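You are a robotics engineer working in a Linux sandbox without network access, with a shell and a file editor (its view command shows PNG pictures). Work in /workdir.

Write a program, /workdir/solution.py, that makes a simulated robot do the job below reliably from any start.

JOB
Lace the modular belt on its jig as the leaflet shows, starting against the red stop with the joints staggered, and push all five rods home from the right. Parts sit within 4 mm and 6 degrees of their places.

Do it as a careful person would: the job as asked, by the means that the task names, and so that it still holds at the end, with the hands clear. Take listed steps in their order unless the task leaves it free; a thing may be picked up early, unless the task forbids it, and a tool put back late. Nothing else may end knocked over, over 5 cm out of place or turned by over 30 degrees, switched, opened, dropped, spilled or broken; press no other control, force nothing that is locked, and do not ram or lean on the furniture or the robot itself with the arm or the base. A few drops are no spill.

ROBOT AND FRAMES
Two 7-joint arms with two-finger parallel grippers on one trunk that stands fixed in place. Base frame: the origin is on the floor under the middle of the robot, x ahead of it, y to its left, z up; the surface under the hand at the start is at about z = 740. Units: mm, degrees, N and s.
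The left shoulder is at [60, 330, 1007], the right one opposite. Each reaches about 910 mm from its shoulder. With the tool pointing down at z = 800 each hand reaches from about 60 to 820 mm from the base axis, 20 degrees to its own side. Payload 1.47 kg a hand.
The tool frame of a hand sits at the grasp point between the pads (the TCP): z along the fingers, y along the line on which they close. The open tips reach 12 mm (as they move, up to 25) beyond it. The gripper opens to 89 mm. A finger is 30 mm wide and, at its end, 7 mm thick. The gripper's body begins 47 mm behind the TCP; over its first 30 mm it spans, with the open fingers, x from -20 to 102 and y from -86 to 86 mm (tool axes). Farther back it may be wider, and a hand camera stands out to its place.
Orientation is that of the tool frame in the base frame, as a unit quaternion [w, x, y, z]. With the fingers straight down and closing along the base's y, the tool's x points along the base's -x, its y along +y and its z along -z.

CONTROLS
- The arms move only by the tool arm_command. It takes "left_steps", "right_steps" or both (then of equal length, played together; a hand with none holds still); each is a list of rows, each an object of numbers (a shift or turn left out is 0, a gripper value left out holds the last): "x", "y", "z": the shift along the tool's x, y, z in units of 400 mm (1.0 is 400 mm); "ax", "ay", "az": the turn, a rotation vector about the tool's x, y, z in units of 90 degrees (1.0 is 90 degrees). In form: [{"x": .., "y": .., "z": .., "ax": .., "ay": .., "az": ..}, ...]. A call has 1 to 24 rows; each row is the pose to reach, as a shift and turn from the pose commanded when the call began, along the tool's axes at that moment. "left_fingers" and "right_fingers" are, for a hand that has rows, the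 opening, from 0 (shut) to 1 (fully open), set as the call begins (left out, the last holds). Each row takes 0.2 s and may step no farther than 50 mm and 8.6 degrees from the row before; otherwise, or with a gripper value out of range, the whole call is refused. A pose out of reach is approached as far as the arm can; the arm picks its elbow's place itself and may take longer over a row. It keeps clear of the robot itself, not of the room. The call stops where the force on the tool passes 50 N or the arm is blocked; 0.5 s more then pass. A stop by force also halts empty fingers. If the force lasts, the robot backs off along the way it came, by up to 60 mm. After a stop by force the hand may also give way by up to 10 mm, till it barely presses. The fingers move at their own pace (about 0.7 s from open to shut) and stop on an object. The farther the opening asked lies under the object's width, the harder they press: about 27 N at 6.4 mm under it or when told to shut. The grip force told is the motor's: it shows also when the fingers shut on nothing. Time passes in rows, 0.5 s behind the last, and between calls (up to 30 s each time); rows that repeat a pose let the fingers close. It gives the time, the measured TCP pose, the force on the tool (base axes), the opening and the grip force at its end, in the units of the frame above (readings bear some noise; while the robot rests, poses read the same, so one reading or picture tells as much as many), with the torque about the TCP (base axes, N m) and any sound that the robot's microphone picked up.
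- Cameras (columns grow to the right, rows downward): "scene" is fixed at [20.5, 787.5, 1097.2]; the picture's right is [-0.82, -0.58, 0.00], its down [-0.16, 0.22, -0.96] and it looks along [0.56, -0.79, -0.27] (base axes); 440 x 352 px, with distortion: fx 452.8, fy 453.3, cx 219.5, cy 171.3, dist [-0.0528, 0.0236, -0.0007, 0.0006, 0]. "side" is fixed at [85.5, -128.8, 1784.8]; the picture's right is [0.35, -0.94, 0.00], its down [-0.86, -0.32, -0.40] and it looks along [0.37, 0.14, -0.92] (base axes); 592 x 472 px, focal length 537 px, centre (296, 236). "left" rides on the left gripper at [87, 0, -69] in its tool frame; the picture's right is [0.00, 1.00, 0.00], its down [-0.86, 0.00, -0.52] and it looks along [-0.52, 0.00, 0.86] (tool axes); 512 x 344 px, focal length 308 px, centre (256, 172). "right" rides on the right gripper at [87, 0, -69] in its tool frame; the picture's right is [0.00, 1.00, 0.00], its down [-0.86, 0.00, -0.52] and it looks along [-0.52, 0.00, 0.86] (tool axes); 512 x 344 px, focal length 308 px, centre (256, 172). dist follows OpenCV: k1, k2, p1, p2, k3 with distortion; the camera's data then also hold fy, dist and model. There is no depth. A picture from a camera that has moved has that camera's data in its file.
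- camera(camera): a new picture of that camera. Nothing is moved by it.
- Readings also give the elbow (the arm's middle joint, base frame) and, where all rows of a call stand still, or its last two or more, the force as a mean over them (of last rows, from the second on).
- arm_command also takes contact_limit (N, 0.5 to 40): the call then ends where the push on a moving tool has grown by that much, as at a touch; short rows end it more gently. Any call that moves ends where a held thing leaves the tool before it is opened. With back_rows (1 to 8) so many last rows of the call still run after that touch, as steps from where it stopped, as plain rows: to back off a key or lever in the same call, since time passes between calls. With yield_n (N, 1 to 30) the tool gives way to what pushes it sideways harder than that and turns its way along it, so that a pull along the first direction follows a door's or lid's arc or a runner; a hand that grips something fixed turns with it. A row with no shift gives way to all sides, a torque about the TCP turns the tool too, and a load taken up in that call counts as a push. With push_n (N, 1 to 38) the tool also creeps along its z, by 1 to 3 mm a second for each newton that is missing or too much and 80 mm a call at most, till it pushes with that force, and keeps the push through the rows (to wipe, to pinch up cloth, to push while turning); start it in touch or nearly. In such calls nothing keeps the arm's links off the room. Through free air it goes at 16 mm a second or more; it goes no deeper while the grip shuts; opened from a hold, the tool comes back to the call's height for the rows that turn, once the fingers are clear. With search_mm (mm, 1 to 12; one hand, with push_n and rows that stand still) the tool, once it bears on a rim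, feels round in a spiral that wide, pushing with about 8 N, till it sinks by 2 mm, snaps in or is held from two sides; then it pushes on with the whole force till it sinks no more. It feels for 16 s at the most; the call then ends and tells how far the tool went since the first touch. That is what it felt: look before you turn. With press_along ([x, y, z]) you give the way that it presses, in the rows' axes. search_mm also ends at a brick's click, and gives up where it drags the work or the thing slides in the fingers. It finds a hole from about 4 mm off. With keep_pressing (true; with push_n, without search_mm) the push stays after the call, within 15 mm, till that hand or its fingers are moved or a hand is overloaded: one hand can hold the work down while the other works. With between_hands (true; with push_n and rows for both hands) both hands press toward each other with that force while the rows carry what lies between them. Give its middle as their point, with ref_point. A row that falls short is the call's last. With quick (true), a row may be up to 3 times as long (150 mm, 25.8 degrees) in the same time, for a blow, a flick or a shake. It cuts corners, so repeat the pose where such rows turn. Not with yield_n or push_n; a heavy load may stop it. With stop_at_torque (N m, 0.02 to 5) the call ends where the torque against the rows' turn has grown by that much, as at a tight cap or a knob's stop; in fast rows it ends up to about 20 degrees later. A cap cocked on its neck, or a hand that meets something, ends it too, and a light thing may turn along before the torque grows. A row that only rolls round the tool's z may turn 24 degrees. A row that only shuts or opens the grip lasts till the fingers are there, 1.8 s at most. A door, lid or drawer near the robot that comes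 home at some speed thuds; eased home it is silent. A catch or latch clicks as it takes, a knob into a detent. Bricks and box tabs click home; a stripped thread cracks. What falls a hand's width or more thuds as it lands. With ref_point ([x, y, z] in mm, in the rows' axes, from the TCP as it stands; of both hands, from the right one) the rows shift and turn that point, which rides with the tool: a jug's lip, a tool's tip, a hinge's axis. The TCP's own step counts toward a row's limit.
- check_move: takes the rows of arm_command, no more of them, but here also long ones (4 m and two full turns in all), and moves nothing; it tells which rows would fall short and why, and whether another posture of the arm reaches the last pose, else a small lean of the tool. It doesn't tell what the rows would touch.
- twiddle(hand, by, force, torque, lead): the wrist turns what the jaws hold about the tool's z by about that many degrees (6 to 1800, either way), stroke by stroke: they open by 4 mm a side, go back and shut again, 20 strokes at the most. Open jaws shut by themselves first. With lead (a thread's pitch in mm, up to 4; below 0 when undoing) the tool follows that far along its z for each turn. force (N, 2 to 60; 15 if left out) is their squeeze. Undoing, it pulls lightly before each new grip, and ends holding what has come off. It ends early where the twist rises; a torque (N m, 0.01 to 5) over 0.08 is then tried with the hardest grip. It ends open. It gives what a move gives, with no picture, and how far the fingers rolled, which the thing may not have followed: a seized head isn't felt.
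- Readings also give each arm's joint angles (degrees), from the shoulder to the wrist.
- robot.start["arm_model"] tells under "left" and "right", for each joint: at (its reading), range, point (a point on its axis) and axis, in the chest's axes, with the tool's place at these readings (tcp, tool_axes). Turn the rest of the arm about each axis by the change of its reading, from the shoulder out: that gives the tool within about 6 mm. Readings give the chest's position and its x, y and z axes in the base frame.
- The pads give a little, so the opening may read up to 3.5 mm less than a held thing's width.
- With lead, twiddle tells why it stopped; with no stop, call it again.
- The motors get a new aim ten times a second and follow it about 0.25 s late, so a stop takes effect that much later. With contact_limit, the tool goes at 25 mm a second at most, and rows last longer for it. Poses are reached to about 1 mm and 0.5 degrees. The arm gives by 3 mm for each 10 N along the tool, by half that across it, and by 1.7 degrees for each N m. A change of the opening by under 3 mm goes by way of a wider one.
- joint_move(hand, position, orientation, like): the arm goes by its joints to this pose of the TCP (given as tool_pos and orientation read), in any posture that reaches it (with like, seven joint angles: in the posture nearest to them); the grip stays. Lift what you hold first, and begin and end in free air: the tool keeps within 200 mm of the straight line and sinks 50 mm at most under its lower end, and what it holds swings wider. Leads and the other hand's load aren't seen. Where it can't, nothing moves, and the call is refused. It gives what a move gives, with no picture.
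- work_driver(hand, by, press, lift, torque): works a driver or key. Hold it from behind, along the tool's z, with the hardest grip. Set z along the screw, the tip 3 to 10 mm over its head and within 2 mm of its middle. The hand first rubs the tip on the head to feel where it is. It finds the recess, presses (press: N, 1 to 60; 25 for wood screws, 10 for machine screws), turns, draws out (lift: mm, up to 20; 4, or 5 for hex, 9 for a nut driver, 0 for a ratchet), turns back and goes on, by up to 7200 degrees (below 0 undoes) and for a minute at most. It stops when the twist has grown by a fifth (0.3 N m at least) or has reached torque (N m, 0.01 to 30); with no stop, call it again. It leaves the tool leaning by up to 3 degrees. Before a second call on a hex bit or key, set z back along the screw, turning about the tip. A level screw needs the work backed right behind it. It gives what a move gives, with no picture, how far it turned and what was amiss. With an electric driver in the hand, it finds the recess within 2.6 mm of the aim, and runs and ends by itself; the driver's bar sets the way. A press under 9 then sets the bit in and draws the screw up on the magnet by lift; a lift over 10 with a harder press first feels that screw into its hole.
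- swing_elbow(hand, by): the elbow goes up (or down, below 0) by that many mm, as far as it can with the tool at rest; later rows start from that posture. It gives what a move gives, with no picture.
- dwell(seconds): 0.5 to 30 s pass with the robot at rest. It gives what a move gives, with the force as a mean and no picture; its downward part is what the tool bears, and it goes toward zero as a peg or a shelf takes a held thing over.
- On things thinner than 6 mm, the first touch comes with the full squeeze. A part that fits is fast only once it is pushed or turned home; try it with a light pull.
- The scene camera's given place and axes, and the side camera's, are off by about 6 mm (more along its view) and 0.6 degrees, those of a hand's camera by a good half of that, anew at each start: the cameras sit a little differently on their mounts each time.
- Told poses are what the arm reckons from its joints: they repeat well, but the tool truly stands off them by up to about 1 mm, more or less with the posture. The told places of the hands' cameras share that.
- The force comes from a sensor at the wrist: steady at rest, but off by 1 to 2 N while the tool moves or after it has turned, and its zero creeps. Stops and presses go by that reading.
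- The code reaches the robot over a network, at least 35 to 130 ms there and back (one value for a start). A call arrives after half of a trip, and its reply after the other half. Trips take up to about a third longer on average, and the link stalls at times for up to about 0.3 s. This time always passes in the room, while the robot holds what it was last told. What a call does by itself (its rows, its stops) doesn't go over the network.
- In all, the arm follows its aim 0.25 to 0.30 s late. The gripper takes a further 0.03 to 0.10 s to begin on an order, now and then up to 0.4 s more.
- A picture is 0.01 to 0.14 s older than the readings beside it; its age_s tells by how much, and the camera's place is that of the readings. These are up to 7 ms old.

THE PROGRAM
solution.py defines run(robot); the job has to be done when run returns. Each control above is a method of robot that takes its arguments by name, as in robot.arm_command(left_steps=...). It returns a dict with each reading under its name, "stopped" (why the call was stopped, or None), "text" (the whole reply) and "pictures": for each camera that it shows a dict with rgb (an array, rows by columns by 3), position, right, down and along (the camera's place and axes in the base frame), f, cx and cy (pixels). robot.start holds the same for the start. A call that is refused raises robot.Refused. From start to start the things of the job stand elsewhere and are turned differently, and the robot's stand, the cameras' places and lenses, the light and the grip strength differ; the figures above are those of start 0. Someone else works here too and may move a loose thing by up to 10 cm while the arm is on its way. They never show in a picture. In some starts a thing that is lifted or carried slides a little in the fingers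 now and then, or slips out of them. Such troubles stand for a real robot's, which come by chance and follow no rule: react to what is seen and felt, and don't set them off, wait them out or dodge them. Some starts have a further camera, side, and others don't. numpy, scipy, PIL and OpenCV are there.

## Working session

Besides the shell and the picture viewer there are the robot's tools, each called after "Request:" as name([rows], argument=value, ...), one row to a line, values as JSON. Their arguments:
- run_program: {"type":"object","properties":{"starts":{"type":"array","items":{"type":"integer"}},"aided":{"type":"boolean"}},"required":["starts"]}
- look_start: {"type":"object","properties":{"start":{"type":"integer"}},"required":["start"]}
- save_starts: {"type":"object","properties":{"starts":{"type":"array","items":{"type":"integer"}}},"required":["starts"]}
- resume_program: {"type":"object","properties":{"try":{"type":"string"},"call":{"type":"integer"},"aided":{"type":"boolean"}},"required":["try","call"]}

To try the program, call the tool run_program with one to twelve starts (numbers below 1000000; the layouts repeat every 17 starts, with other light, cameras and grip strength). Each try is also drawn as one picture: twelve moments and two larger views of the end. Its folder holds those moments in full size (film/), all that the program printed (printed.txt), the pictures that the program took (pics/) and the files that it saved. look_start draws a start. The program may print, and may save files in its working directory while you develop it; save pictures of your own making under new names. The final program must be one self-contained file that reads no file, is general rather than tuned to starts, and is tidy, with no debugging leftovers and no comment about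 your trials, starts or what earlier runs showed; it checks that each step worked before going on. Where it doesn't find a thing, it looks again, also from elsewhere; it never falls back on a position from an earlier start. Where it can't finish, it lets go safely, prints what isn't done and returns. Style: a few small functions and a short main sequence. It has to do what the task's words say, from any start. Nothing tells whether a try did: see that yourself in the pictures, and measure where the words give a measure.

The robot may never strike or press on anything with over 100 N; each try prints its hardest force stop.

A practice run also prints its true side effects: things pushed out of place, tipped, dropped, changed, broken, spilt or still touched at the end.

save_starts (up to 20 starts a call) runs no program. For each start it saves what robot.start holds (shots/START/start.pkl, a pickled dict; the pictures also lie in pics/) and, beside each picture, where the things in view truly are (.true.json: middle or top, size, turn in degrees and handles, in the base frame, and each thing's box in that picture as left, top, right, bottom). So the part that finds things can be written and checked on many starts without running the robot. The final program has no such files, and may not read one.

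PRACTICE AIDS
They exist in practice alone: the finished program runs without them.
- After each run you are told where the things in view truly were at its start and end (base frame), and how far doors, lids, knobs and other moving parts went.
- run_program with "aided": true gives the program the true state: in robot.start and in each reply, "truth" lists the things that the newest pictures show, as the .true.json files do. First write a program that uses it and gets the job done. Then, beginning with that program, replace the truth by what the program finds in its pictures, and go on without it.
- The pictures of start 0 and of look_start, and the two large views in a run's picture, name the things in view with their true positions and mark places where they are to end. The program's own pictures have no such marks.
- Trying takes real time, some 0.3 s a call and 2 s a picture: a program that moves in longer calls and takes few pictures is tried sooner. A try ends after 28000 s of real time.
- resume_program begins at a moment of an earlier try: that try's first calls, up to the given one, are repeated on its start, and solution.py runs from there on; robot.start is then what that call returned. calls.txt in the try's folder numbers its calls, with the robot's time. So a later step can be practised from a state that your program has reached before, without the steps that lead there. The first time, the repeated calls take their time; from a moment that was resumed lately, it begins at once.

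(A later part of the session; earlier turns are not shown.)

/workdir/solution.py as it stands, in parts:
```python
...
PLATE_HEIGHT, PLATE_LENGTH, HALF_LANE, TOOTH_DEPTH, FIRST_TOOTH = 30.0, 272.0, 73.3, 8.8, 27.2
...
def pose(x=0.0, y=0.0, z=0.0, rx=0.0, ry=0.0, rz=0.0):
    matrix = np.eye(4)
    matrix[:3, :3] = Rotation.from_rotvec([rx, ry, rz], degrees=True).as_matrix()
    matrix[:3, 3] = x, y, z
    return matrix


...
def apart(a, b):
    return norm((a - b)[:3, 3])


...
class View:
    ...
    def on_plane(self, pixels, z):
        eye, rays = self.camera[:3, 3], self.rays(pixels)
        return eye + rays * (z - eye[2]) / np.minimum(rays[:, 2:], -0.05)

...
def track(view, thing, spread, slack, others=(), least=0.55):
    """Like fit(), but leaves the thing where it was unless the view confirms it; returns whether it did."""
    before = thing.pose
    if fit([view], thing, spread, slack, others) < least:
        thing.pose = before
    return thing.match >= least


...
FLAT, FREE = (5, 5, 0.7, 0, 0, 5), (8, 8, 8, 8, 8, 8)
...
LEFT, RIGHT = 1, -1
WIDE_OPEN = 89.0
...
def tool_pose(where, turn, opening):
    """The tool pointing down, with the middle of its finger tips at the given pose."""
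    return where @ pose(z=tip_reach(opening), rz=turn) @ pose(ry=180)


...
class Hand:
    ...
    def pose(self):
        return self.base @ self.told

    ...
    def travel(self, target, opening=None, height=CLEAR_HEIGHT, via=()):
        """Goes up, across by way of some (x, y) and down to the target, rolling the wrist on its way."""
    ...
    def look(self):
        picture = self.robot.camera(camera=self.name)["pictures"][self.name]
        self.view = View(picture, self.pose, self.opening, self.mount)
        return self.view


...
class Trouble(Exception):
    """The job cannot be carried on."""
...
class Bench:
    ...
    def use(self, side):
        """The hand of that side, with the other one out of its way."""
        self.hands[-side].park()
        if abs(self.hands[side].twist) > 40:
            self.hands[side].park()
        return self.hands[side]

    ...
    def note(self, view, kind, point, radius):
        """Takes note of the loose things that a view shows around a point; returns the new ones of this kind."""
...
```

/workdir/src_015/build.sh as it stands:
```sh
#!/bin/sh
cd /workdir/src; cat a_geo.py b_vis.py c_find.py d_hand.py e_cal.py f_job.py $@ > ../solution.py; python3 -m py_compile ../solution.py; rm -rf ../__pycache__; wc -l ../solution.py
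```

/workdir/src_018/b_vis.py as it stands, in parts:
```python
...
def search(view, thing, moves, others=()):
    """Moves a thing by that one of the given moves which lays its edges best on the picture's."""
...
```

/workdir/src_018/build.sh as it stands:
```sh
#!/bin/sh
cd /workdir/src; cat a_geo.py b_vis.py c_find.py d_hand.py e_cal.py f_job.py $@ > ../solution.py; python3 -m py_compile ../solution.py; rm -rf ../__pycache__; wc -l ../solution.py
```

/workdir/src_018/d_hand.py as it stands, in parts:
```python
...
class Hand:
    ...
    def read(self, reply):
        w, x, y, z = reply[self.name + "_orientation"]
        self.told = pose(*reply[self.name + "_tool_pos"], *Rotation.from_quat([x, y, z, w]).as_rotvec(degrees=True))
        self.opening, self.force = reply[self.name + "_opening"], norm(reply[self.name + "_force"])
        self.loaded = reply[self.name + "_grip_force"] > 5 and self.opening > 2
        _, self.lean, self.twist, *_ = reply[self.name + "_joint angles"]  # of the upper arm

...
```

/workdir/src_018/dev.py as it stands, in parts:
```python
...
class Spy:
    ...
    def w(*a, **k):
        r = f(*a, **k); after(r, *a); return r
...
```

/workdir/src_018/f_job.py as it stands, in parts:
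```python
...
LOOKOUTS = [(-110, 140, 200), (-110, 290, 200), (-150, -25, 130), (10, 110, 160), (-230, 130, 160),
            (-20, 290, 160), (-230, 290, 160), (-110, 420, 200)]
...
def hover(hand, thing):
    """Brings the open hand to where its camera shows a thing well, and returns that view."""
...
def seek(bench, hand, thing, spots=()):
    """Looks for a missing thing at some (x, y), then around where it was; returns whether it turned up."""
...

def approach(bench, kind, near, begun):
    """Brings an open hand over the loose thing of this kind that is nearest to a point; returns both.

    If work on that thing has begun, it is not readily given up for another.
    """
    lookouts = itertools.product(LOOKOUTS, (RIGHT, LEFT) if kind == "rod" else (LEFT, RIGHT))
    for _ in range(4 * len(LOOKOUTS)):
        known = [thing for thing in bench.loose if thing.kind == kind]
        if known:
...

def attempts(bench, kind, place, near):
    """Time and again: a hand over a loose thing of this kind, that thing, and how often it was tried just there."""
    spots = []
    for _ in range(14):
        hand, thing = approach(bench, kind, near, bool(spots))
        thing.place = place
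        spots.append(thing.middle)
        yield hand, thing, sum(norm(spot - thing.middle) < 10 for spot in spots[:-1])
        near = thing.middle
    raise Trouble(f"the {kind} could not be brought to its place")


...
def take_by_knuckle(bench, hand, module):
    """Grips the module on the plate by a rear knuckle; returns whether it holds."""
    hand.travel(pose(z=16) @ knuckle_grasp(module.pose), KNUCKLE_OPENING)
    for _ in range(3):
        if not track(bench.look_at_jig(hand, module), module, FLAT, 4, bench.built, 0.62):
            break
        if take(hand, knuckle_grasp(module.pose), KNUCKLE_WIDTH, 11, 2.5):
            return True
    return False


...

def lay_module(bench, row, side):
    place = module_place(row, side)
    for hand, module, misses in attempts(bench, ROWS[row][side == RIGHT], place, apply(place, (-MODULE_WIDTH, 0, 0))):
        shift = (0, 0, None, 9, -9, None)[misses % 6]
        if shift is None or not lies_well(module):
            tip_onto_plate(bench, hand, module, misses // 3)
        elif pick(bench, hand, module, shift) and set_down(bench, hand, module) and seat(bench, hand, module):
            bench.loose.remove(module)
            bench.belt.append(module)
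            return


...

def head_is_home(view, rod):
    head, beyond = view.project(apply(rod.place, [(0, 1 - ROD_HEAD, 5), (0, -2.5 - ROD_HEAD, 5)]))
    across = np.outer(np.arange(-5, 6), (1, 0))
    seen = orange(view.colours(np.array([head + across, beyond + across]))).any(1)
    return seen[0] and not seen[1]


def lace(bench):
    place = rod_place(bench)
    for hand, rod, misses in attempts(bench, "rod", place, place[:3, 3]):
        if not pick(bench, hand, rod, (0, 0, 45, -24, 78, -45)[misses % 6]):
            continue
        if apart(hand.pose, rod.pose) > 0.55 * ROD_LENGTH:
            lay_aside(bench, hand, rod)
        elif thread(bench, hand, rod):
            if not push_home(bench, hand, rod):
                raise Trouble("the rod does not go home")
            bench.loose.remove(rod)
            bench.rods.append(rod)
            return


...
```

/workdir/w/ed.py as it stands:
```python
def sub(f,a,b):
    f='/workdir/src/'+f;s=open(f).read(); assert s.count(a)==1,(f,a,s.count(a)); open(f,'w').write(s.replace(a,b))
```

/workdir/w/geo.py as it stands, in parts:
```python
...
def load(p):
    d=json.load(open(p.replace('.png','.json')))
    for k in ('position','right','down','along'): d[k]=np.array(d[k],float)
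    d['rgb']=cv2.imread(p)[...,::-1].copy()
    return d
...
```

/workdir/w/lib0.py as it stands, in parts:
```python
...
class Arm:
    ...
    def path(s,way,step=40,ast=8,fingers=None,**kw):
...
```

Request:
run_program(starts=[386,328,360,307,312,120,389,134,356,116,103,316])

```text
start 386: the program ran to its end; ended at 772 s after 428 calls; force stops 0; side effects: none; picture: runs/024_start386/film.png
truly, at the start (base frame, mm): long belt module middle [712.0, 300.0, 747.0], turned -90.0 degrees; short belt module middle [390.0, -358.0, 747.0], turned -69.0 degrees; short flight module middle [373.0, 328.0, 760.0], turned -89.0 degrees; long flight module middle [636.0, 160.0, 760.0], turned -90.0 degrees; long belt module middle [553.0, 139.0, 747.0], turned -94.0 degrees; short belt module middle [378.0, -274.0, 747.0], turned -68.0 degrees; short belt module middle [439.0, -191.0, 747.0], turned -117.0 degrees; long belt module middle [449.0, 298.0, 747.0], turned -90.0 degrees; long flight module middle [550.0, 313.0, 760.0], turned -66.0 degrees; short flight module middle [355.0, 230.0, 760.0], turned -81.0 degrees; short belt module middle [390.0, 145.0, 747.0], turned -129.0 degrees; long belt module middle [476.0, 175.0, 747.0], turned -82.0 degrees; hinge rod middle [466.0, -321.0, 757.0], turned 180.0 degrees; hinge rod middle [506.0, -321.0, 757.0], turned 180.0 degrees; hinge rod middle [546.0, -321.0, 757.0], turned 180.0 degrees; hinge rod middle [586.0, -321.0, 757.0], turned 180.0 degrees
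truly, at the end (base frame, mm): long belt module middle [422.0, -43.0, 777.0], turned -89.0 degrees; short belt module middle [421.0, 29.0, 777.0], turned -90.0 degrees; short flight module middle [460.0, -67.0, 789.0], turned -90.0 degrees; long flight module middle [573.0, -43.0, 790.0], turned -90.0 degrees; long belt module middle [610.0, 5.0, 777.0], turned -90.0 degrees; short belt module middle [497.0, 29.0, 777.0], turned -90.0 degrees; short belt module middle [535.0, -67.0, 777.0], turned -90.0 degrees; long belt module middle [498.0, -43.0, 777.0], turned -90.0 degrees; long flight module middle [460.0, 5.0, 790.0], turned -90.0 degrees; short flight module middle [573.0, 29.0, 790.0], turned -90.0 degrees; short belt module middle [610.0, -67.0, 777.0], turned -90.0 degrees; long belt module middle [535.0, 5.0, 777.0], turned -90.0 degrees; hinge rod middle [479.0, -23.0, 777.0], turned -180.0 degrees; hinge rod middle [517.0, -23.0, 777.0], turned -180.0 degrees; hinge rod middle [554.0, -23.0, 777.0], turned -180.0 degrees; hinge rod middle [592.0, -23.0, 777.0], turned -180.0 degrees

start 328: the program ran to its end; ended at 893 s after 457 calls; force stops 0; side effects: none; picture: runs/024_start328/film.png
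truly, at the start (base frame, mm): long belt module middle [725.0, 277.0, 747.0], turned -88.0 degrees; short belt module middle [363.0, -352.0, 747.0], turned -90.0 degrees; short flight module middle [351.0, 325.0, 760.0], turned -103.0 degrees; long flight module middle [692.0, 77.0, 760.0], turned -90.0 degrees; long belt module middle [576.0, 157.0, 747.0], turned -67.0 degrees; short belt module middle [380.0, -261.0, 747.0], turned -95.0 degrees; short belt module middle [436.0, -148.0, 747.0], turned -79.0 degrees; long belt module middle [455.0, 289.0, 747.0], turned -88.0 degrees; long flight module middle [552.0, 297.0, 760.0], turned -77.0 degrees; short flight module middle [352.0, 226.0, 760.0], turned -99.0 degrees; short belt module middle [356.0, 125.0, 747.0], turned -92.0 degrees; long belt module middle [455.0, 134.0, 747.0], turned -99.0 degrees; hinge rod middle [466.0, -321.0, 757.0], turned 180.0 degrees; hinge rod middle [506.0, -321.0, 757.0], turned 180.0 degrees; hinge rod middle [546.0, -321.0, 757.0], turned 180.0 degrees; hinge rod middle [586.0, -321.0, 757.0], turned 180.0 degrees
truly, at the end (base frame, mm): long belt module middle [421.0, -43.0, 777.0], turned -90.0 degrees; short belt module middle [421.0, 29.0, 777.0], turned -90.0 degrees; short flight module middle [460.0, -67.0, 789.0], turned -90.0 degrees; long flight module middle [459.0, 5.0, 790.0], turned -90.0 degrees; long belt module middle [610.0, 5.0, 777.0], turned -90.0 degrees; short belt module middle [497.0, 29.0, 777.0], turned -90.0 degrees; short belt module middle [535.0, -67.0, 777.0], turned -90.0 degrees; long belt module middle [498.0, -43.0, 777.0], turned -90.0 degrees; long flight module middle [573.0, -43.0, 790.0], turned -90.0 degrees; short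 flight module middle [573.0, 29.0, 790.0], turned -90.0 degrees; short belt module middle [610.0, -67.0, 777.0], turned -90.0 degrees; long belt module middle [535.0, 5.0, 777.0], turned -90.0 degrees; hinge rod middle [478.0, -23.0, 777.0], turned -180.0 degrees; hinge rod middle [516.0, -23.0, 777.0], turned -180.0 degrees; hinge rod middle [554.0, -23.0, 777.0], turned -180.0 degrees; hinge rod middle [591.0, -23.0, 777.0], turned -180.0 degrees

start 360: the program ran to its end; ended at 763 s after 427 calls; force stops 0; side effects: none; picture: runs/024_start360/film.png
truly, at the start (base frame, mm): long belt module middle [638.0, 256.0, 747.0], turned -67.0 degrees; short belt module middle [385.0, -353.0, 747.0], turned -95.0 degrees; short flight module middle [369.0, 316.0, 760.0], turned -69.0 degrees; long flight module middle [668.0, 134.0, 760.0], turned -88.0 degrees; long belt module middle [540.0, 117.0, 747.0], turned -88.0 degrees; short belt module middle [469.0, -172.0, 747.0], turned -85.0 degrees; short belt module middle [392.0, -191.0, 747.0], turned -79.0 degrees; long belt module middle [466.0, 320.0, 747.0], turned -93.0 degrees; long flight module middle [543.0, 275.0, 760.0], turned -98.0 degrees; short flight module middle [369.0, 243.0, 760.0], turned -87.0 degrees; short belt module middle [368.0, 119.0, 747.0], turned -68.0 degrees; long belt module middle [458.0, 185.0, 747.0], turned -84.0 degrees; hinge rod middle [466.0, -321.0, 757.0], turned 180.0 degrees; hinge rod middle [506.0, -321.0, 757.0], turned 180.0 degrees; hinge rod middle [546.0, -321.0, 757.0], turned 180.0 degrees; hinge rod middle [586.0, -321.0, 757.0], turned 180.0 degrees
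truly, at the end (base frame, mm): long belt module middle [497.0, -43.0, 777.0], turned -90.0 degrees; short belt module middle [421.0, 29.0, 777.0], turned -90.0 degrees; short flight module middle [459.0, -67.0, 790.0], turned -90.0 degrees; long flight module middle [573.0, -43.0, 790.0], turned -90.0 degrees; long belt module middle [610.0, 5.0, 777.0], turned -90.0 degrees; short belt module middle [535.0, -67.0, 777.0], turned -90.0 degrees; short belt module middle [497.0, 29.0, 777.0], turned -90.0 degrees; long belt module middle [421.0, -43.0, 777.0], turned -90.0 degrees; long flight module middle [459.0, 5.0, 789.0], turned -90.0 degrees; short flight module middle [573.0, 29.0, 790.0], turned -90.0 degrees; short belt module middle [610.0, -67.0, 777.0], turned -90.0 degrees; long belt module middle [535.0, 5.0, 777.0], turned -90.0 degrees; hinge rod middle [478.0, -23.0, 777.0], turned -180.0 degrees; hinge rod middle [516.0, -23.0, 777.0], turned 180.0 degrees; hinge rod middle [554.0, -23.0, 777.0], turned 180.0 degrees; hinge rod middle [591.0, -23.0, 777.0], turned 180.0 degrees

start 307: the program ran to its end; ended at 759 s after 429 calls; force stops 0; side effects: none; picture: runs/024_start307/film.png
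truly, at the start (base frame, mm): long belt module middle [671.0, 294.0, 747.0], turned -90.0 degrees; short belt module middle [396.0, -406.0, 747.0], turned -89.0 degrees; short flight module middle [347.0, 335.0, 760.0], turned -91.0 degrees; long flight module middle [662.0, 154.0, 760.0], turned -117.0 degrees; long belt module middle [560.0, 102.0, 747.0], turned -80.0 degrees; short belt module middle [465.0, -154.0, 747.0], turned -83.0 degrees; short belt module middle [357.0, -176.0, 747.0], turned -87.0 degrees; long belt module middle [459.0, 326.0, 747.0], turned -92.0 degrees; long flight module middle [546.0, 277.0, 760.0], turned -77.0 degrees; short flight module middle [441.0, 228.0, 760.0], turned -92.0 degrees; short belt module middle [357.0, 113.0, 747.0], turned -118.0 degrees; long belt module middle [459.0, 107.0, 747.0], turned -85.0 degrees; hinge rod middle [466.0, -321.0, 757.0], turned 180.0 degrees; hinge rod middle [506.0, -321.0, 757.0], turned 180.0 degrees; hinge rod middle [546.0, -321.0, 757.0], turned 180.0 degrees; hinge rod middle [586.0, -321.0, 757.0], turned 180.0 degrees
truly, at the end (base frame, mm): long belt module middle [422.0, -43.0, 777.0], turned -90.0 degrees; short belt module middle [422.0, 29.0, 777.0], turned -90.0 degrees; short flight module middle [460.0, -67.0, 790.0], turned -90.0 degrees; long flight module middle [573.0, -43.0, 790.0], turned -90.0 degrees; long belt module middle [610.0, 5.0, 777.0], turned -90.0 degrees; short belt module middle [535.0, -67.0, 777.0], turned -90.0 degrees; short belt module middle [498.0, 29.0, 777.0], turned -90.0 degrees; long belt module middle [498.0, -43.0, 777.0], turned -90.0 degrees; long flight module middle [460.0, 5.0, 789.0], turned -90.0 degrees; short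 flight module middle [573.0, 29.0, 790.0], turned -90.0 degrees; short belt module middle [610.0, -67.0, 777.0], turned -90.0 degrees; long belt module middle [535.0, 5.0, 777.0], turned -90.0 degrees; hinge rod middle [479.0, -23.0, 777.0], turned -180.0 degrees; hinge rod middle [517.0, -23.0, 777.0], turned -180.0 degrees; hinge rod middle [554.0, -23.0, 777.0], turned -180.0 degrees; hinge rod middle [591.0, -23.0, 777.0], turned -180.0 degrees

start 312: the program ran to its end; ended at 705 s after 425 calls; force stops 0; side effects: none; picture: runs/024_start312/film.png
truly, at the start (base frame, mm): long belt module middle [640.0, 332.0, 747.0], turned -108.0 degrees; short belt module middle [387.0, -371.0, 747.0], turned -83.0 degrees; short flight module middle [356.0, 308.0, 760.0], turned -109.0 degrees; long flight module middle [640.0, 172.0, 760.0], turned -86.0 degrees; long belt module middle [548.0, 119.0, 747.0], turned -84.0 degrees; short belt module middle [481.0, -144.0, 747.0], turned -57.0 degrees; short belt module middle [357.0, -211.0, 747.0], turned -93.0 degrees; long belt module middle [464.0, 278.0, 747.0], turned -88.0 degrees; long flight module middle [547.0, 289.0, 760.0], turned -101.0 degrees; short flight module middle [361.0, 224.0, 760.0], turned -86.0 degrees; short belt module middle [366.0, 139.0, 747.0], turned -82.0 degrees; long belt module middle [468.0, 137.0, 747.0], turned -83.0 degrees; hinge rod middle [466.0, -321.0, 757.0], turned 180.0 degrees; hinge rod middle [506.0, -321.0, 757.0], turned 180.0 degrees; hinge rod middle [546.0, -321.0, 757.0], turned 180.0 degrees; hinge rod middle [586.0, -321.0, 757.0], turned 180.0 degrees
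truly, at the end (base frame, mm): long belt module middle [422.0, -43.0, 777.0], turned -89.0 degrees; short belt module middle [421.0, 29.0, 777.0], turned -90.0 degrees; short flight module middle [460.0, -67.0, 790.0], turned -90.0 degrees; long flight module middle [573.0, -43.0, 790.0], turned -90.0 degrees; long belt module middle [610.0, 5.0, 777.0], turned -90.0 degrees; short belt module middle [535.0, -67.0, 777.0], turned -90.0 degrees; short belt module middle [497.0, 29.0, 777.0], turned -90.0 degrees; long belt module middle [497.0, -43.0, 777.0], turned -90.0 degrees; long flight module middle [459.0, 5.0, 790.0], turned -90.0 degrees; short flight module middle [573.0, 29.0, 790.0], turned -90.0 degrees; short belt module middle [610.0, -67.0, 777.0], turned -90.0 degrees; long belt module middle [535.0, 5.0, 777.0], turned -90.0 degrees; hinge rod middle [478.0, -23.0, 777.0], turned -180.0 degrees; hinge rod middle [516.0, -24.0, 777.0], turned 180.0 degrees; hinge rod middle [554.0, -23.0, 777.0], turned -180.0 degrees; hinge rod middle [592.0, -23.0, 777.0], turned -180.0 degrees

start 120: the program ran to its end; ended at 767 s after 431 calls; force stops 0; side effects: none; picture: runs/024_start120/film.png
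truly, at the start (base frame, mm): long belt module middle [671.0, 294.0, 747.0], turned -90.0 degrees; short belt module middle [396.0, -406.0, 747.0], turned -89.0 degrees; short flight module middle [347.0, 335.0, 760.0], turned -91.0 degrees; long flight module middle [662.0, 154.0, 760.0], turned -117.0 degrees; long belt module middle [560.0, 102.0, 747.0], turned -80.0 degrees; short belt module middle [465.0, -154.0, 747.0], turned -83.0 degrees; short belt module middle [357.0, -176.0, 747.0], turned -87.0 degrees; long belt module middle [459.0, 326.0, 747.0], turned -92.0 degrees; long flight module middle [546.0, 277.0, 760.0], turned -77.0 degrees; short flight module middle [441.0, 228.0, 760.0], turned -92.0 degrees; short belt module middle [357.0, 113.0, 747.0], turned -118.0 degrees; long belt module middle [459.0, 107.0, 747.0], turned -85.0 degrees; hinge rod middle [466.0, -321.0, 757.0], turned 180.0 degrees; hinge rod middle [506.0, -321.0, 757.0], turned 180.0 degrees; hinge rod middle [546.0, -321.0, 757.0], turned 180.0 degrees; hinge rod middle [586.0, -321.0, 757.0], turned 180.0 degrees
truly, at the end (base frame, mm): long belt module middle [421.0, -43.0, 777.0], turned -89.0 degrees; short belt module middle [422.0, 29.0, 777.0], turned -90.0 degrees; short flight module middle [460.0, -67.0, 789.0], turned -90.0 degrees; long flight module middle [573.0, -43.0, 790.0], turned -90.0 degrees; long belt module middle [610.0, 5.0, 777.0], turned -90.0 degrees; short belt module middle [535.0, -67.0, 777.0], turned -90.0 degrees; short belt module middle [497.0, 29.0, 777.0], turned -90.0 degrees; long belt module middle [498.0, -43.0, 777.0], turned -90.0 degrees; long flight module middle [459.0, 5.0, 790.0], turned -90.0 degrees; short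 flight module middle [573.0, 29.0, 790.0], turned -90.0 degrees; short belt module middle [610.0, -67.0, 777.0], turned -90.0 degrees; long belt module middle [535.0, 5.0, 777.0], turned -90.0 degrees; hinge rod middle [479.0, -23.0, 777.0], turned -180.0 degrees; hinge rod middle [517.0, -23.0, 777.0], turned -180.0 degrees; hinge rod middle [554.0, -23.0, 777.0], turned -180.0 degrees; hinge rod middle [591.0, -23.0, 777.0], turned -180.0 degrees

start 389: the program ran to its end; ended at 801 s after 444 calls; force stops 0; side effects: none; picture: runs/024_start389/film.png
truly, at the start (base frame, mm): long belt module middle [706.0, 288.0, 747.0], turned -58.0 degrees; short belt module middle [397.0, -366.0, 747.0], turned -59.0 degrees; short flight module middle [389.0, 310.0, 760.0], turned -72.0 degrees; long flight module middle [631.0, 168.0, 760.0], turned -91.0 degrees; long belt module middle [548.0, 116.0, 747.0], turned -101.0 degrees; short belt module middle [387.0, -268.0, 747.0], turned -100.0 degrees; short belt module middle [428.0, -173.0, 747.0], turned -70.0 degrees; long belt module middle [470.0, 304.0, 747.0], turned -86.0 degrees; long flight module middle [555.0, 300.0, 760.0], turned -92.0 degrees; short flight module middle [354.0, 234.0, 760.0], turned -72.0 degrees; short belt module middle [454.0, 211.0, 747.0], turned -86.0 degrees; long belt module middle [465.0, 119.0, 747.0], turned -92.0 degrees; hinge rod middle [466.0, -321.0, 757.0], turned 180.0 degrees; hinge rod middle [506.0, -321.0, 757.0], turned 180.0 degrees; hinge rod middle [546.0, -321.0, 757.0], turned 180.0 degrees; hinge rod middle [586.0, -321.0, 757.0], turned 180.0 degrees
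truly, at the end (base frame, mm): long belt module middle [422.0, -43.0, 777.0], turned -89.0 degrees; short belt module middle [422.0, 29.0, 777.0], turned -90.0 degrees; short flight module middle [460.0, -67.0, 790.0], turned -90.0 degrees; long flight module middle [573.0, -43.0, 790.0], turned -90.0 degrees; long belt module middle [610.0, 5.0, 777.0], turned -90.0 degrees; short belt module middle [498.0, 29.0, 777.0], turned -90.0 degrees; short belt module middle [535.0, -67.0, 777.0], turned -90.0 degrees; long belt module middle [498.0, -43.0, 777.0], turned -90.0 degrees; long flight module middle [460.0, 5.0, 790.0], turned -90.0 degrees; short flight module middle [573.0, 29.0, 790.0], turned -90.0 degrees; short belt module middle [610.0, -67.0, 777.0], turned -90.0 degrees; long belt module middle [535.0, 5.0, 777.0], turned -90.0 degrees; hinge rod middle [479.0, -23.0, 777.0], turned -180.0 degrees; hinge rod middle [517.0, -23.0, 777.0], turned -180.0 degrees; hinge rod middle [554.0, -23.0, 777.0], turned -180.0 degrees; hinge rod middle [592.0, -23.0, 777.0], turned 180.0 degrees

start 134: the program ran to its end; ended at 779 s after 436 calls; force stops 0; side effects: none; picture: runs/024_start134/film.png
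truly, at the start (base frame, mm): long belt module middle [706.0, 288.0, 747.0], turned -58.0 degrees; short belt module middle [397.0, -366.0, 747.0], turned -59.0 degrees; short flight module middle [389.0, 310.0, 760.0], turned -72.0 degrees; long flight module middle [631.0, 168.0, 760.0], turned -91.0 degrees; long belt module middle [548.0, 116.0, 747.0], turned -101.0 degrees; short belt module middle [387.0, -268.0, 747.0], turned -100.0 degrees; short belt module middle [428.0, -173.0, 747.0], turned -70.0 degrees; long belt module middle [470.0, 304.0, 747.0], turned -86.0 degrees; long flight module middle [555.0, 300.0, 760.0], turned -92.0 degrees; short flight module middle [354.0, 234.0, 760.0], turned -72.0 degrees; short belt module middle [454.0, 211.0, 747.0], turned -86.0 degrees; long belt module middle [465.0, 119.0, 747.0], turned -92.0 degrees; hinge rod middle [466.0, -321.0, 757.0], turned 180.0 degrees; hinge rod middle [506.0, -321.0, 757.0], turned 180.0 degrees; hinge rod middle [546.0, -321.0, 757.0], turned 180.0 degrees; hinge rod middle [586.0, -321.0, 757.0], turned 180.0 degrees
truly, at the end (base frame, mm): long belt module middle [421.0, -43.0, 777.0], turned -90.0 degrees; short belt module middle [421.0, 29.0, 777.0], turned -90.0 degrees; short flight module middle [459.0, -67.0, 790.0], turned -90.0 degrees; long flight module middle [573.0, -43.0, 790.0], turned -90.0 degrees; long belt module middle [610.0, 5.0, 777.0], turned -90.0 degrees; short belt module middle [497.0, 29.0, 777.0], turned -90.0 degrees; short belt module middle [535.0, -67.0, 777.0], turned -90.0 degrees; long belt module middle [498.0, -43.0, 777.0], turned -90.0 degrees; long flight module middle [459.0, 5.0, 790.0], turned -90.0 degrees; short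 flight module middle [573.0, 29.0, 790.0], turned -90.0 degrees; short belt module middle [610.0, -67.0, 777.0], turned -90.0 degrees; long belt module middle [535.0, 5.0, 777.0], turned -90.0 degrees; hinge rod middle [478.0, -23.0, 777.0], turned -179.0 degrees; hinge rod middle [516.0, -23.0, 777.0], turned 180.0 degrees; hinge rod middle [554.0, -23.0, 777.0], turned -180.0 degrees; hinge rod middle [591.0, -23.0, 777.0], turned 0.0 degrees

start 356: the program ran to its end; ended at 722 s after 435 calls; force stops 0; side effects: none; picture: runs/024_start356/film.png
truly, at the start (base frame, mm): long belt module middle [645.0, 312.0, 747.0], turned -100.0 degrees; short belt module middle [396.0, -347.0, 747.0], turned -81.0 degrees; short flight module middle [386.0, 332.0, 760.0], turned -116.0 degrees; long flight module middle [639.0, 162.0, 760.0], turned -120.0 degrees; long belt module middle [538.0, 143.0, 747.0], turned -85.0 degrees; short belt module middle [490.0, -160.0, 747.0], turned -94.0 degrees; short belt module middle [405.0, -154.0, 747.0], turned -55.0 degrees; long belt module middle [466.0, 283.0, 747.0], turned -92.0 degrees; long flight module middle [556.0, 305.0, 760.0], turned -76.0 degrees; short flight module middle [382.0, 247.0, 760.0], turned -100.0 degrees; short belt module middle [377.0, 118.0, 747.0], turned -81.0 degrees; long belt module middle [450.0, 122.0, 747.0], turned -93.0 degrees; hinge rod middle [466.0, -321.0, 757.0], turned 180.0 degrees; hinge rod middle [506.0, -321.0, 757.0], turned 180.0 degrees; hinge rod middle [546.0, -321.0, 757.0], turned 180.0 degrees; hinge rod middle [586.0, -321.0, 757.0], turned 180.0 degrees
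truly, at the end (base frame, mm): long belt module middle [421.0, -43.0, 777.0], turned -90.0 degrees; short belt module middle [421.0, 29.0, 777.0], turned -90.0 degrees; short flight module middle [459.0, -67.0, 790.0], turned -90.0 degrees; long flight module middle [573.0, -43.0, 790.0], turned -90.0 degrees; long belt module middle [610.0, 5.0, 777.0], turned -90.0 degrees; short belt module middle [535.0, -67.0, 777.0], turned -90.0 degrees; short belt module middle [497.0, 29.0, 777.0], turned -90.0 degrees; long belt module middle [497.0, -43.0, 777.0], turned -90.0 degrees; long flight module middle [459.0, 5.0, 790.0], turned -90.0 degrees; short flight module middle [573.0, 29.0, 790.0], turned -90.0 degrees; short belt module middle [610.0, -67.0, 777.0], turned -90.0 degrees; long belt module middle [535.0, 5.0, 777.0], turned -90.0 degrees; hinge rod middle [478.0, -23.0, 777.0], turned -179.0 degrees; hinge rod middle [516.0, -23.0, 777.0], turned 180.0 degrees; hinge rod middle [554.0, -23.0, 777.0], turned 180.0 degrees; hinge rod middle [592.0, -23.0, 777.0], turned 180.0 degrees

start 116: the program ran to its end; ended at 902 s after 466 calls; force stops 0; side effects: none; picture: runs/024_start116/film.png
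truly, at the start (base frame, mm): long belt module middle [645.0, 248.0, 747.0], turned -103.0 degrees; short belt module middle [401.0, -387.0, 747.0], turned -76.0 degrees; short flight module middle [354.0, 294.0, 760.0], turned -82.0 degrees; long flight module middle [673.0, 93.0, 760.0], turned -72.0 degrees; long belt module middle [566.0, 97.0, 747.0], turned -84.0 degrees; short belt module middle [361.0, -303.0, 747.0], turned -77.0 degrees; short belt module middle [497.0, -182.0, 747.0], turned -57.0 degrees; long belt module middle [458.0, 316.0, 747.0], turned -101.0 degrees; long flight module middle [553.0, 325.0, 760.0], turned -82.0 degrees; short flight module middle [344.0, 200.0, 760.0], turned -88.0 degrees; short belt module middle [362.0, 129.0, 747.0], turned -87.0 degrees; long belt module middle [465.0, 162.0, 747.0], turned -69.0 degrees; hinge rod middle [466.0, -321.0, 757.0], turned 180.0 degrees; hinge rod middle [506.0, -321.0, 757.0], turned 180.0 degrees; hinge rod middle [546.0, -321.0, 757.0], turned 180.0 degrees; hinge rod middle [586.0, -321.0, 757.0], turned 180.0 degrees
truly, at the end (base frame, mm): long belt module middle [497.0, -43.0, 777.0], turned -90.0 degrees; short belt module middle [421.0, 29.0, 777.0], turned -90.0 degrees; short flight module middle [460.0, -67.0, 790.0], turned -90.0 degrees; long flight module middle [459.0, 5.0, 790.0], turned -90.0 degrees; long belt module middle [610.0, 5.0, 777.0], turned -90.0 degrees; short belt module middle [497.0, 29.0, 777.0], turned -90.0 degrees; short belt module middle [535.0, -67.0, 777.0], turned -90.0 degrees; long belt module middle [422.0, -43.0, 777.0], turned -89.0 degrees; long flight module middle [573.0, -43.0, 790.0], turned -90.0 degrees; short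 flight module middle [572.0, 29.0, 790.0], turned -90.0 degrees; short belt module middle [610.0, -67.0, 777.0], turned -90.0 degrees; long belt module middle [535.0, 5.0, 777.0], turned -90.0 degrees; hinge rod middle [478.0, -23.0, 777.0], turned -180.0 degrees; hinge rod middle [516.0, -23.0, 777.0], turned -180.0 degrees; hinge rod middle [554.0, -23.0, 777.0], turned -179.0 degrees; hinge rod middle [591.0, -23.0, 777.0], turned -180.0 degrees

start 103: the program ran to its end; ended at 728 s after 423 calls; force stops 0; side effects: none; picture: runs/024_start103/film.png
truly, at the start (base frame, mm): long belt module middle [671.0, 294.0, 747.0], turned -90.0 degrees; short belt module middle [396.0, -406.0, 747.0], turned -89.0 degrees; short flight module middle [347.0, 335.0, 760.0], turned -91.0 degrees; long flight module middle [662.0, 154.0, 760.0], turned -117.0 degrees; long belt module middle [560.0, 102.0, 747.0], turned -80.0 degrees; short belt module middle [465.0, -154.0, 747.0], turned -83.0 degrees; short belt module middle [357.0, -176.0, 747.0], turned -87.0 degrees; long belt module middle [459.0, 326.0, 747.0], turned -92.0 degrees; long flight module middle [546.0, 277.0, 760.0], turned -77.0 degrees; short flight module middle [441.0, 228.0, 760.0], turned -92.0 degrees; short belt module middle [357.0, 113.0, 747.0], turned -118.0 degrees; long belt module middle [459.0, 107.0, 747.0], turned -85.0 degrees; hinge rod middle [466.0, -321.0, 757.0], turned 180.0 degrees; hinge rod middle [506.0, -321.0, 757.0], turned 180.0 degrees; hinge rod middle [546.0, -321.0, 757.0], turned 180.0 degrees; hinge rod middle [586.0, -321.0, 757.0], turned 180.0 degrees
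truly, at the end (base frame, mm): long belt module middle [421.0, -43.0, 777.0], turned -90.0 degrees; short belt module middle [422.0, 29.0, 777.0], turned -90.0 degrees; short flight module middle [459.0, -67.0, 789.0], turned -90.0 degrees; long flight module middle [573.0, -43.0, 790.0], turned -90.0 degrees; long belt module middle [610.0, 5.0, 777.0], turned -90.0 degrees; short belt module middle [535.0, -67.0, 777.0], turned -90.0 degrees; short belt module middle [498.0, 29.0, 777.0], turned -90.0 degrees; long belt module middle [498.0, -43.0, 777.0], turned -90.0 degrees; long flight module middle [460.0, 5.0, 790.0], turned -90.0 degrees; short flight module middle [573.0, 29.0, 790.0], turned -90.0 degrees; short belt module middle [610.0, -67.0, 777.0], turned -90.0 degrees; long belt module middle [535.0, 5.0, 777.0], turned -90.0 degrees; hinge rod middle [479.0, -23.0, 777.0], turned -180.0 degrees; hinge rod middle [517.0, -23.0, 777.0], turned -180.0 degrees; hinge rod middle [554.0, -23.0, 777.0], turned -180.0 degrees; hinge rod middle [591.0, -23.0, 777.0], turned -180.0 degrees

start 316: the program ran to its end; ended at 730 s after 425 calls; force stops 0; side effects: none; picture: runs/024_start316/film.png
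truly, at the start (base frame, mm): long belt module middle [659.0, 280.0, 747.0], turned -83.0 degrees; short belt module middle [382.0, -379.0, 747.0], turned -97.0 degrees; short flight module middle [377.0, 333.0, 760.0], turned -73.0 degrees; long flight module middle [634.0, 151.0, 760.0], turned -96.0 degrees; long belt module middle [544.0, 145.0, 747.0], turned -83.0 degrees; short belt module middle [478.0, -180.0, 747.0], turned -78.0 degrees; short belt module middle [393.0, -218.0, 747.0], turned -91.0 degrees; long belt module middle [461.0, 330.0, 747.0], turned -98.0 degrees; long flight module middle [547.0, 290.0, 760.0], turned -88.0 degrees; short flight module middle [356.0, 248.0, 760.0], turned -63.0 degrees; short belt module middle [361.0, 152.0, 747.0], turned -91.0 degrees; long belt module middle [457.0, 138.0, 747.0], turned -91.0 degrees; hinge rod middle [466.0, -321.0, 757.0], turned 180.0 degrees; hinge rod middle [506.0, -321.0, 757.0], turned 180.0 degrees; hinge rod middle [546.0, -321.0, 757.0], turned 180.0 degrees; hinge rod middle [586.0, -321.0, 757.0], turned 180.0 degrees
truly, at the end (base frame, mm): long belt module middle [421.0, -43.0, 777.0], turned -89.0 degrees; short belt module middle [421.0, 29.0, 777.0], turned -90.0 degrees; short flight module middle [460.0, -67.0, 789.0], turned -90.0 degrees; long flight module middle [573.0, -43.0, 790.0], turned -90.0 degrees; long belt module middle [610.0, 5.0, 777.0], turned -90.0 degrees; short belt module middle [535.0, -67.0, 777.0], turned -90.0 degrees; short belt module middle [497.0, 29.0, 777.0], turned -90.0 degrees; long belt module middle [498.0, -43.0, 777.0], turned -90.0 degrees; long flight module middle [459.0, 5.0, 790.0], turned -90.0 degrees; short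 flight module middle [573.0, 29.0, 790.0], turned -90.0 degrees; short belt module middle [610.0, -67.0, 777.0], turned -90.0 degrees; long belt module middle [535.0, 5.0, 777.0], turned -90.0 degrees; hinge rod middle [478.0, -23.0, 777.0], turned -180.0 degrees; hinge rod middle [516.0, -23.0, 777.0], turned -180.0 degrees; hinge rod middle [554.0, -23.0, 777.0], turned -180.0 degrees; hinge rod middle [591.0, -23.0, 777.0], turned -180.0 degrees
```

```bash
cd /workdir/w; python3 seq.py 024 | grep -v '^$' | cut -c1-200; python3 - <<'EOF'
import glob,re,numpy as np
for d in sorted(glob.glob('/workdir/runs/024_*')):
    t=open(d+'/trace.txt').read(); L=t.split('\n')
    def mn(p): 
        v=[float(x) for x in re.findall(p+r'.* m(\d\.\d\d)',t)]; return min(v) if v else None
    kn=[];
    for i,l in enumerate(L):
        if 'take_by_knuckle camera' in l: kn.append(float(re.search(r' m(\d\.\d\d)',L[i+2]).group(1)))
    print(d[-3:],'appr',mn(r'APPROACH \w+ \w+ (?:belt|flight)'),'fitm',mn('fit_module True'),'rod',mn('PICK True rod'),'inhand',mn('SEE_IN_HAND'),'knuckle',min(kn),'slide',mn('SLIDE_IN'),'jig',mn('track jig'),'slides',t.count('slide_in camera'),'tumbled',t.count('tumbled ['))
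EOF
```

```text
== 024_start103 
== 024_start116 
  lb: A1#143 !slip nocarry A1#154 ok
  lb: A1#407 !slip nocarry A2#422 ok
== 024_start120 
  sb: A1#45 nopick A2#52 ok
== 024_start134 
  lb: A1#140 !slip nocarry A1#152 ok
== 024_start307 
  lf: A1#280 !slip nocarry A1#292 ok
== 024_start312 
== 024_start316 
== 024_start328 
  lb: A1#236 !slip nocarry A1#249 ok
== 024_start356 
== 024_start360 
  lf: A1#90 nopick A2#97 ok
== 024_start386 
== 024_start389 
  sf: A1#64 !slip nocarry A1#77 ok
  lb: A1#244 !slip nocarry A1#259 ok
103 appr 0.9 fitm 0.81 rod 0.87 inhand 0.76 knuckle 0.78 slide 0.79 jig 0.56 slides 27 tumbled 0
116 appr 0.9 fitm 0.86 rod 0.9 inhand 0.82 knuckle 0.79 slide 0.78 jig 0.46 slides 26 tumbled 7
120 appr 0.87 fitm 0.78 rod 0.88 inhand 0.8 knuckle 0.72 slide 0.75 jig 0.53 slides 27 tumbled 1
134 appr 0.83 fitm 0.8 rod 0.9 inhand 0.73 knuckle 0.68 slide 0.68 jig 0.51 slides 25 tumbled 2
307 appr 0.85 fitm 0.82 rod 0.88 inhand 0.82 knuckle 0.79 slide 0.83 jig 0.49 slides 25 tumbled 0
312 appr 0.9 fitm 0.87 rod 0.91 inhand 0.83 knuckle 0.79 slide 0.73 jig 0.51 slides 28 tumbled 0
316 appr 0.91 fitm 0.88 rod 0.84 inhand 0.73 knuckle 0.76 slide 0.75 jig 0.58 slides 25 tumbled 1
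328 appr 0.8 fitm 0.76 rod 0.85 inhand 0.81 knuckle 0.62 slide 0.58 jig 0.42 slides 28 tumbled 10
356 appr 0.91 fitm 0.89 rod 0.93 inhand 0.82 knuckle 0.82 slide 0.78 jig 0.52 slides 32 tumbled 0
360 appr 0.89 fitm 0.79 rod 0.88 inhand 0.72 knuckle 0.78 slide 0.81 jig 0.56 slides 25 tumbled 0
386 appr 0.81 fitm 0.76 rod 0.9 inhand 0.78 knuckle 0.72 slide 0.72 jig 0.54 slides 26 tumbled 3
389 appr 0.85 fitm 0.81 rod 0.88 inhand 0.76 knuckle 0.79 slide 0.71 jig 0.53 slides 24 tumbled 3
```

```bash
cd /workdir/w; python3 - <<'EOF'
import cv2,numpy as np,json
ims=[]
for n in range(306,323):
    j=json.load(open(f'/workdir/shots/{n}/pics/000_side.json')); im=cv2.imread(f'/workdir/shots/{n}/pics/000_side.png')
    P,R,D,A=[np.array(j[k]) for k in ('position','right','down','along')]
    u,v=np.meshgrid(np.linspace(190,-230,380),np.linspace(0,1,240))
    pts=np.stack([900-170*v,u,980-240*v],-1)-P
    x=j['cx']+j['f']*(pts@R)/(pts@A); y=j['cy']+j['f']*(pts@D)/(pts@A)
    c=cv2.remap(im,x.astype('f'),y.astype('f'),cv2.INTER_CUBIC); cv2.putText(c,str(n%17),(3,18),0,0.6,(0,0,255),2); ims.append(c)
ims+= [ims[0]*0]*3
cv2.imwrite('m.png',np.vstack([np.hstack(ims[i:i+4]) for i in range(0,20,4)]))
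EOF
```

```text
(no output)
```

View /workdir/w/m.png

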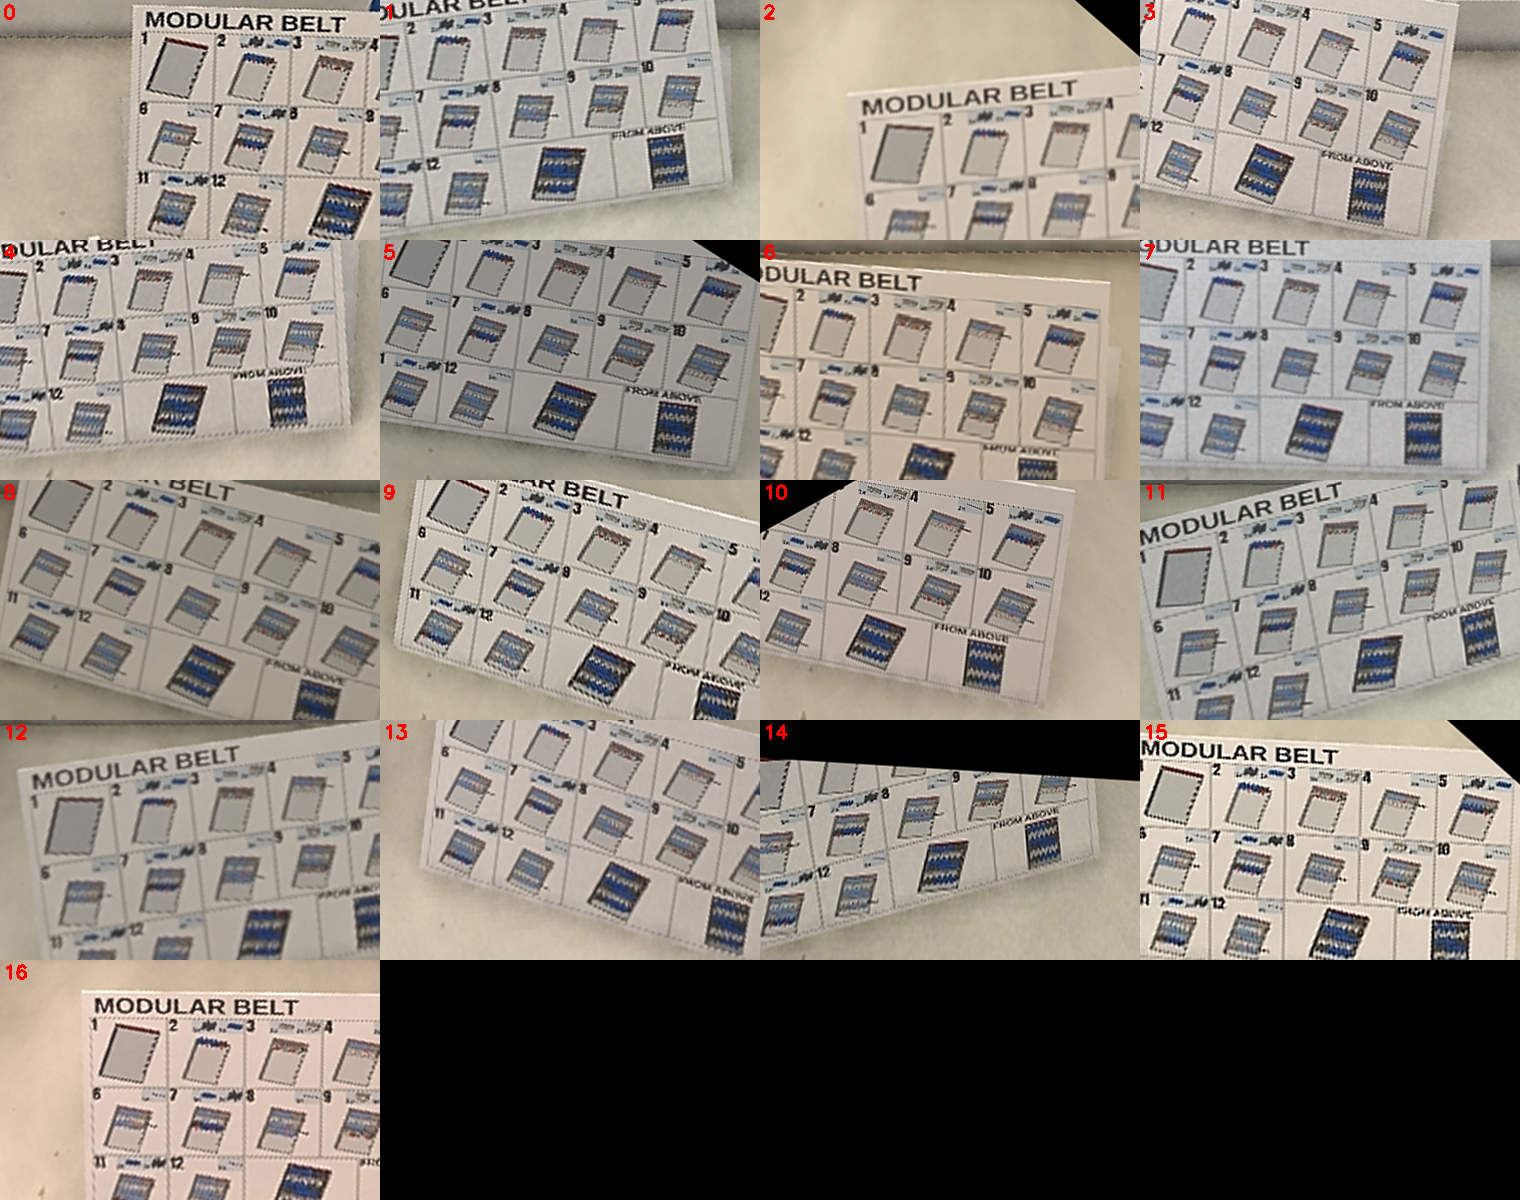

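```bash
cd /workdir/w; python3 - <<'EOF'
import glob,re,numpy as np,os
out=[]
for d in sorted(glob.glob('/workdir/runs/0[12]*')):
    if not os.path.exists(d+'/trace.txt'): continue
    L=open(d+'/trace.txt').read().split('\n')
    for i,l in enumerate(L):
        if 'take_by_knuckle camera' in l:
            m=re.search(r' m(\d\.\d\d)',L[i+2])
            if m and float(m.group(1))<0.68: out.append((float(m.group(1)),d.split('/')[-1].replace('_start',':'),l.split()[0],''.join(w[0] for w in L[i+2].split()[1:3])))
print(' '.join(f'{a}|{b}{c}{k}' for a,b,c,k in sorted(out)))
EOF
python3 - <<'EOF'
import ast,re
s=''.join(open('/workdir/src/'+f).read() for f in 'a_geo.py b_vis.py c_find.py d_hand.py e_cal.py f_job.py'.split())
t=ast.parse(s); names=set()
for n in ast.walk(t):
    if isinstance(n,(ast.FunctionDef,ast.ClassDef)): names.add(n.name)
    if isinstance(n,ast.Name) and isinstance(n.ctx,ast.Store): names.add(n.id)
print('unused',[n for n in names if len(re.findall(r'\b'+n+r'\b',s))<2])
print(sorted([(n.end_lineno-n.lineno+1,n.name) for n in ast.walk(t) if isinstance(n,ast.FunctionDef)])[-8:])
EOF
python3 -m pyflakes --version 2>&1 | head -1
```

```text
0.16|017:64#200lf 0.19|015:55#275lb 0.24|017:64#168lf 0.25|017:64#184lf 0.62|024:328#355sf 0.65|024:328#108lf 0.65|024:328#84sf
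unused ['run']
[(18, 'cast'), (18, 'push_home'), (19, 'visible_edges'), (19, 'ways_to_tip'), (24, 'tip_onto_plate'), (28, 'slide_in'), (29, 'approach'), (37, 'refine')]
python3.13: No module named pyflakes
```

```bash
cd /workdir/w; python3 - <<'EOF'
from ed import sub
sub('f_job.py', "FLAT, 4, bench.built, 0.62)", "FLAT, 4, bench.built, 0.5)")
s=open('../src/f_job.py').read()
a=s.index('def approach('); b=s.index('def attempts(')
s=s[:a]+'''def look_about(bench, kind, lookouts):
    """The loose things of this kind; while none is known, it uses up one lookout after another."""
    while not any(thing.kind == kind for thing in bench.loose):
        if not lookouts:
            raise Trouble(f"no {kind} is to be seen")
        (x, y, z), side = lookouts.pop(0)
        hand = bench.use(side)
        hand.travel(tool_pose(pose(x, y * side, z), 90 * side, WIDE_OPEN), WIDE_OPEN)
        view = hand.look()
        bench.note(view, kind, view.on_plane(view.centre[None], -PLATE_HEIGHT)[0], 280)
    return [thing for thing in bench.loose if thing.kind == kind]


def approach(bench, kind, near, begun):
    """Brings an open hand over the loose thing of this kind that is nearest to a point; returns both.

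    If work on that thing has begun, it is not readily given up for another.
    """
    lookouts = list(itertools.product(LOOKOUTS, (RIGHT, LEFT) if kind == "rod" else (LEFT, RIGHT)))
    for _ in range(20):
        thing = min(look_about(bench, kind, lookouts), key=lambda thing: norm(thing.middle - near))
        bench.loose.remove(thing)
        _, y, z = thing.middle
        hand = bench.use(RIGHT if kind == "rod" or y < (-HALF_LANE if z > 0 else 0) else LEFT)
        new = bench.note(hover(hand, thing), kind, thing.middle, 130)
        for seen in new:
            if apart(seen.pose, thing.pose) < 20:
                return hand, seen
        if begun and not new:
            if kind != "rod" and track(hand.view, thing, FREE, 4, bench.built, 0.72):
                bench.loose.append(thing)
                return hand, thing
            begun, near = seek(bench, hand, thing), thing.middle
    raise Trouble(f"no {kind} is to be seen clearly")


'''+s[b:]
open('../src/f_job.py','w').write(s)
sub('f_job.py', '''def lay_module(bench, row, side):
''', '''def lay_module(bench, row, side):
    """Fetches the module that the leaflet shows on that side of a row, and lays it there."""
''')
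sub('f_job.py', '''def lace(bench):
''', '''def lace(bench):
    """Fetches a rod and pushes it home through the last two rows, from the right."""
''')
sub('f_job.py', '''def head_is_home(view, rod):
''', '''def head_is_home(view, rod):
    """Whether the rod's head shows against the side of the belt, and ends there."""
''')
EOF
cd ../src; ./build.sh; cp -r ../src ../src_025; awk 'length>120' ../solution.py; grep -n -i "open(\|pickle\|truth\|print(\|say(\|#.*start\|trial" ../solution.py; grep -n "#" ../solution.py | cut -c1-150; md5sum ../solution.py
```

```text
1275 ../solution.py
184:        return footprint(self).mean(0)
190:def footprint(thing, margin=0.0):
198:    outlines = [footprint(thing, 0 if thing.kind == "rod" else margin)[:, :2].astype(np.float32) for thing in (a, b)]
516:    return [each for each in found if (is_sure(each) if lies_under_jig(each) else view.shows(footprint(each)))]
1200:    low = footprint(rod)[:, 1].max() < -HALF_LANE and abs(heading(rod.pose)) < 30
1272:        print(f"Not done: {trouble}; {len(bench.belt)} of 12 modules are laid, {len(bench.rods)} of 5 rods are home.")
17:# The leaflet's rows from the red stop on, each as (left module, right module).
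28:# ---------------------------------------------------------------- poses and shapes
175:        self.match = 0.0  # the share of its edges that the pictures confirmed
176:        self.place = None  # the pose in which it is to end
214:# ---------------------------------------------------------------- fitting shapes to pictures
402:# ---------------------------------------------------------------- finding things
631:# ---------------------------------------------------------------- the hands
635:CLEAR_HEIGHT = 75.0  # of the TCP; the finger tips then pass over the flights
636:WORK_SPACE = pose(620, 0, TABLE_Z + PLATE_HEIGHT)  # stands in for the jig's frame while the jig is sought
656:        self.base = inv(WORK_SPACE)  # the base frame, as this hand's camera finds it from the jig
658:        self.aim = self.told  # the commanded pose, from which the robot counts the next rows
669:        _, self.lean, self.twist, *_ = reply[self.name + "_joint angles"]  # of the upper arm
744:# ---------------------------------------------------------------- the bench
834:# ---------------------------------------------------------------- fetching things
1012:# ---------------------------------------------------------------- modules that lie awkwardly
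1067:# ---------------------------------------------------------------- laying modules
1130:    # A right module passes a tooth of the jig with its outer side, then its neighbour with its inner one.
1181:# ---------------------------------------------------------------- lacing
b2dcef116d85bd7d21dab4801d8f958e  ../solution.py
```

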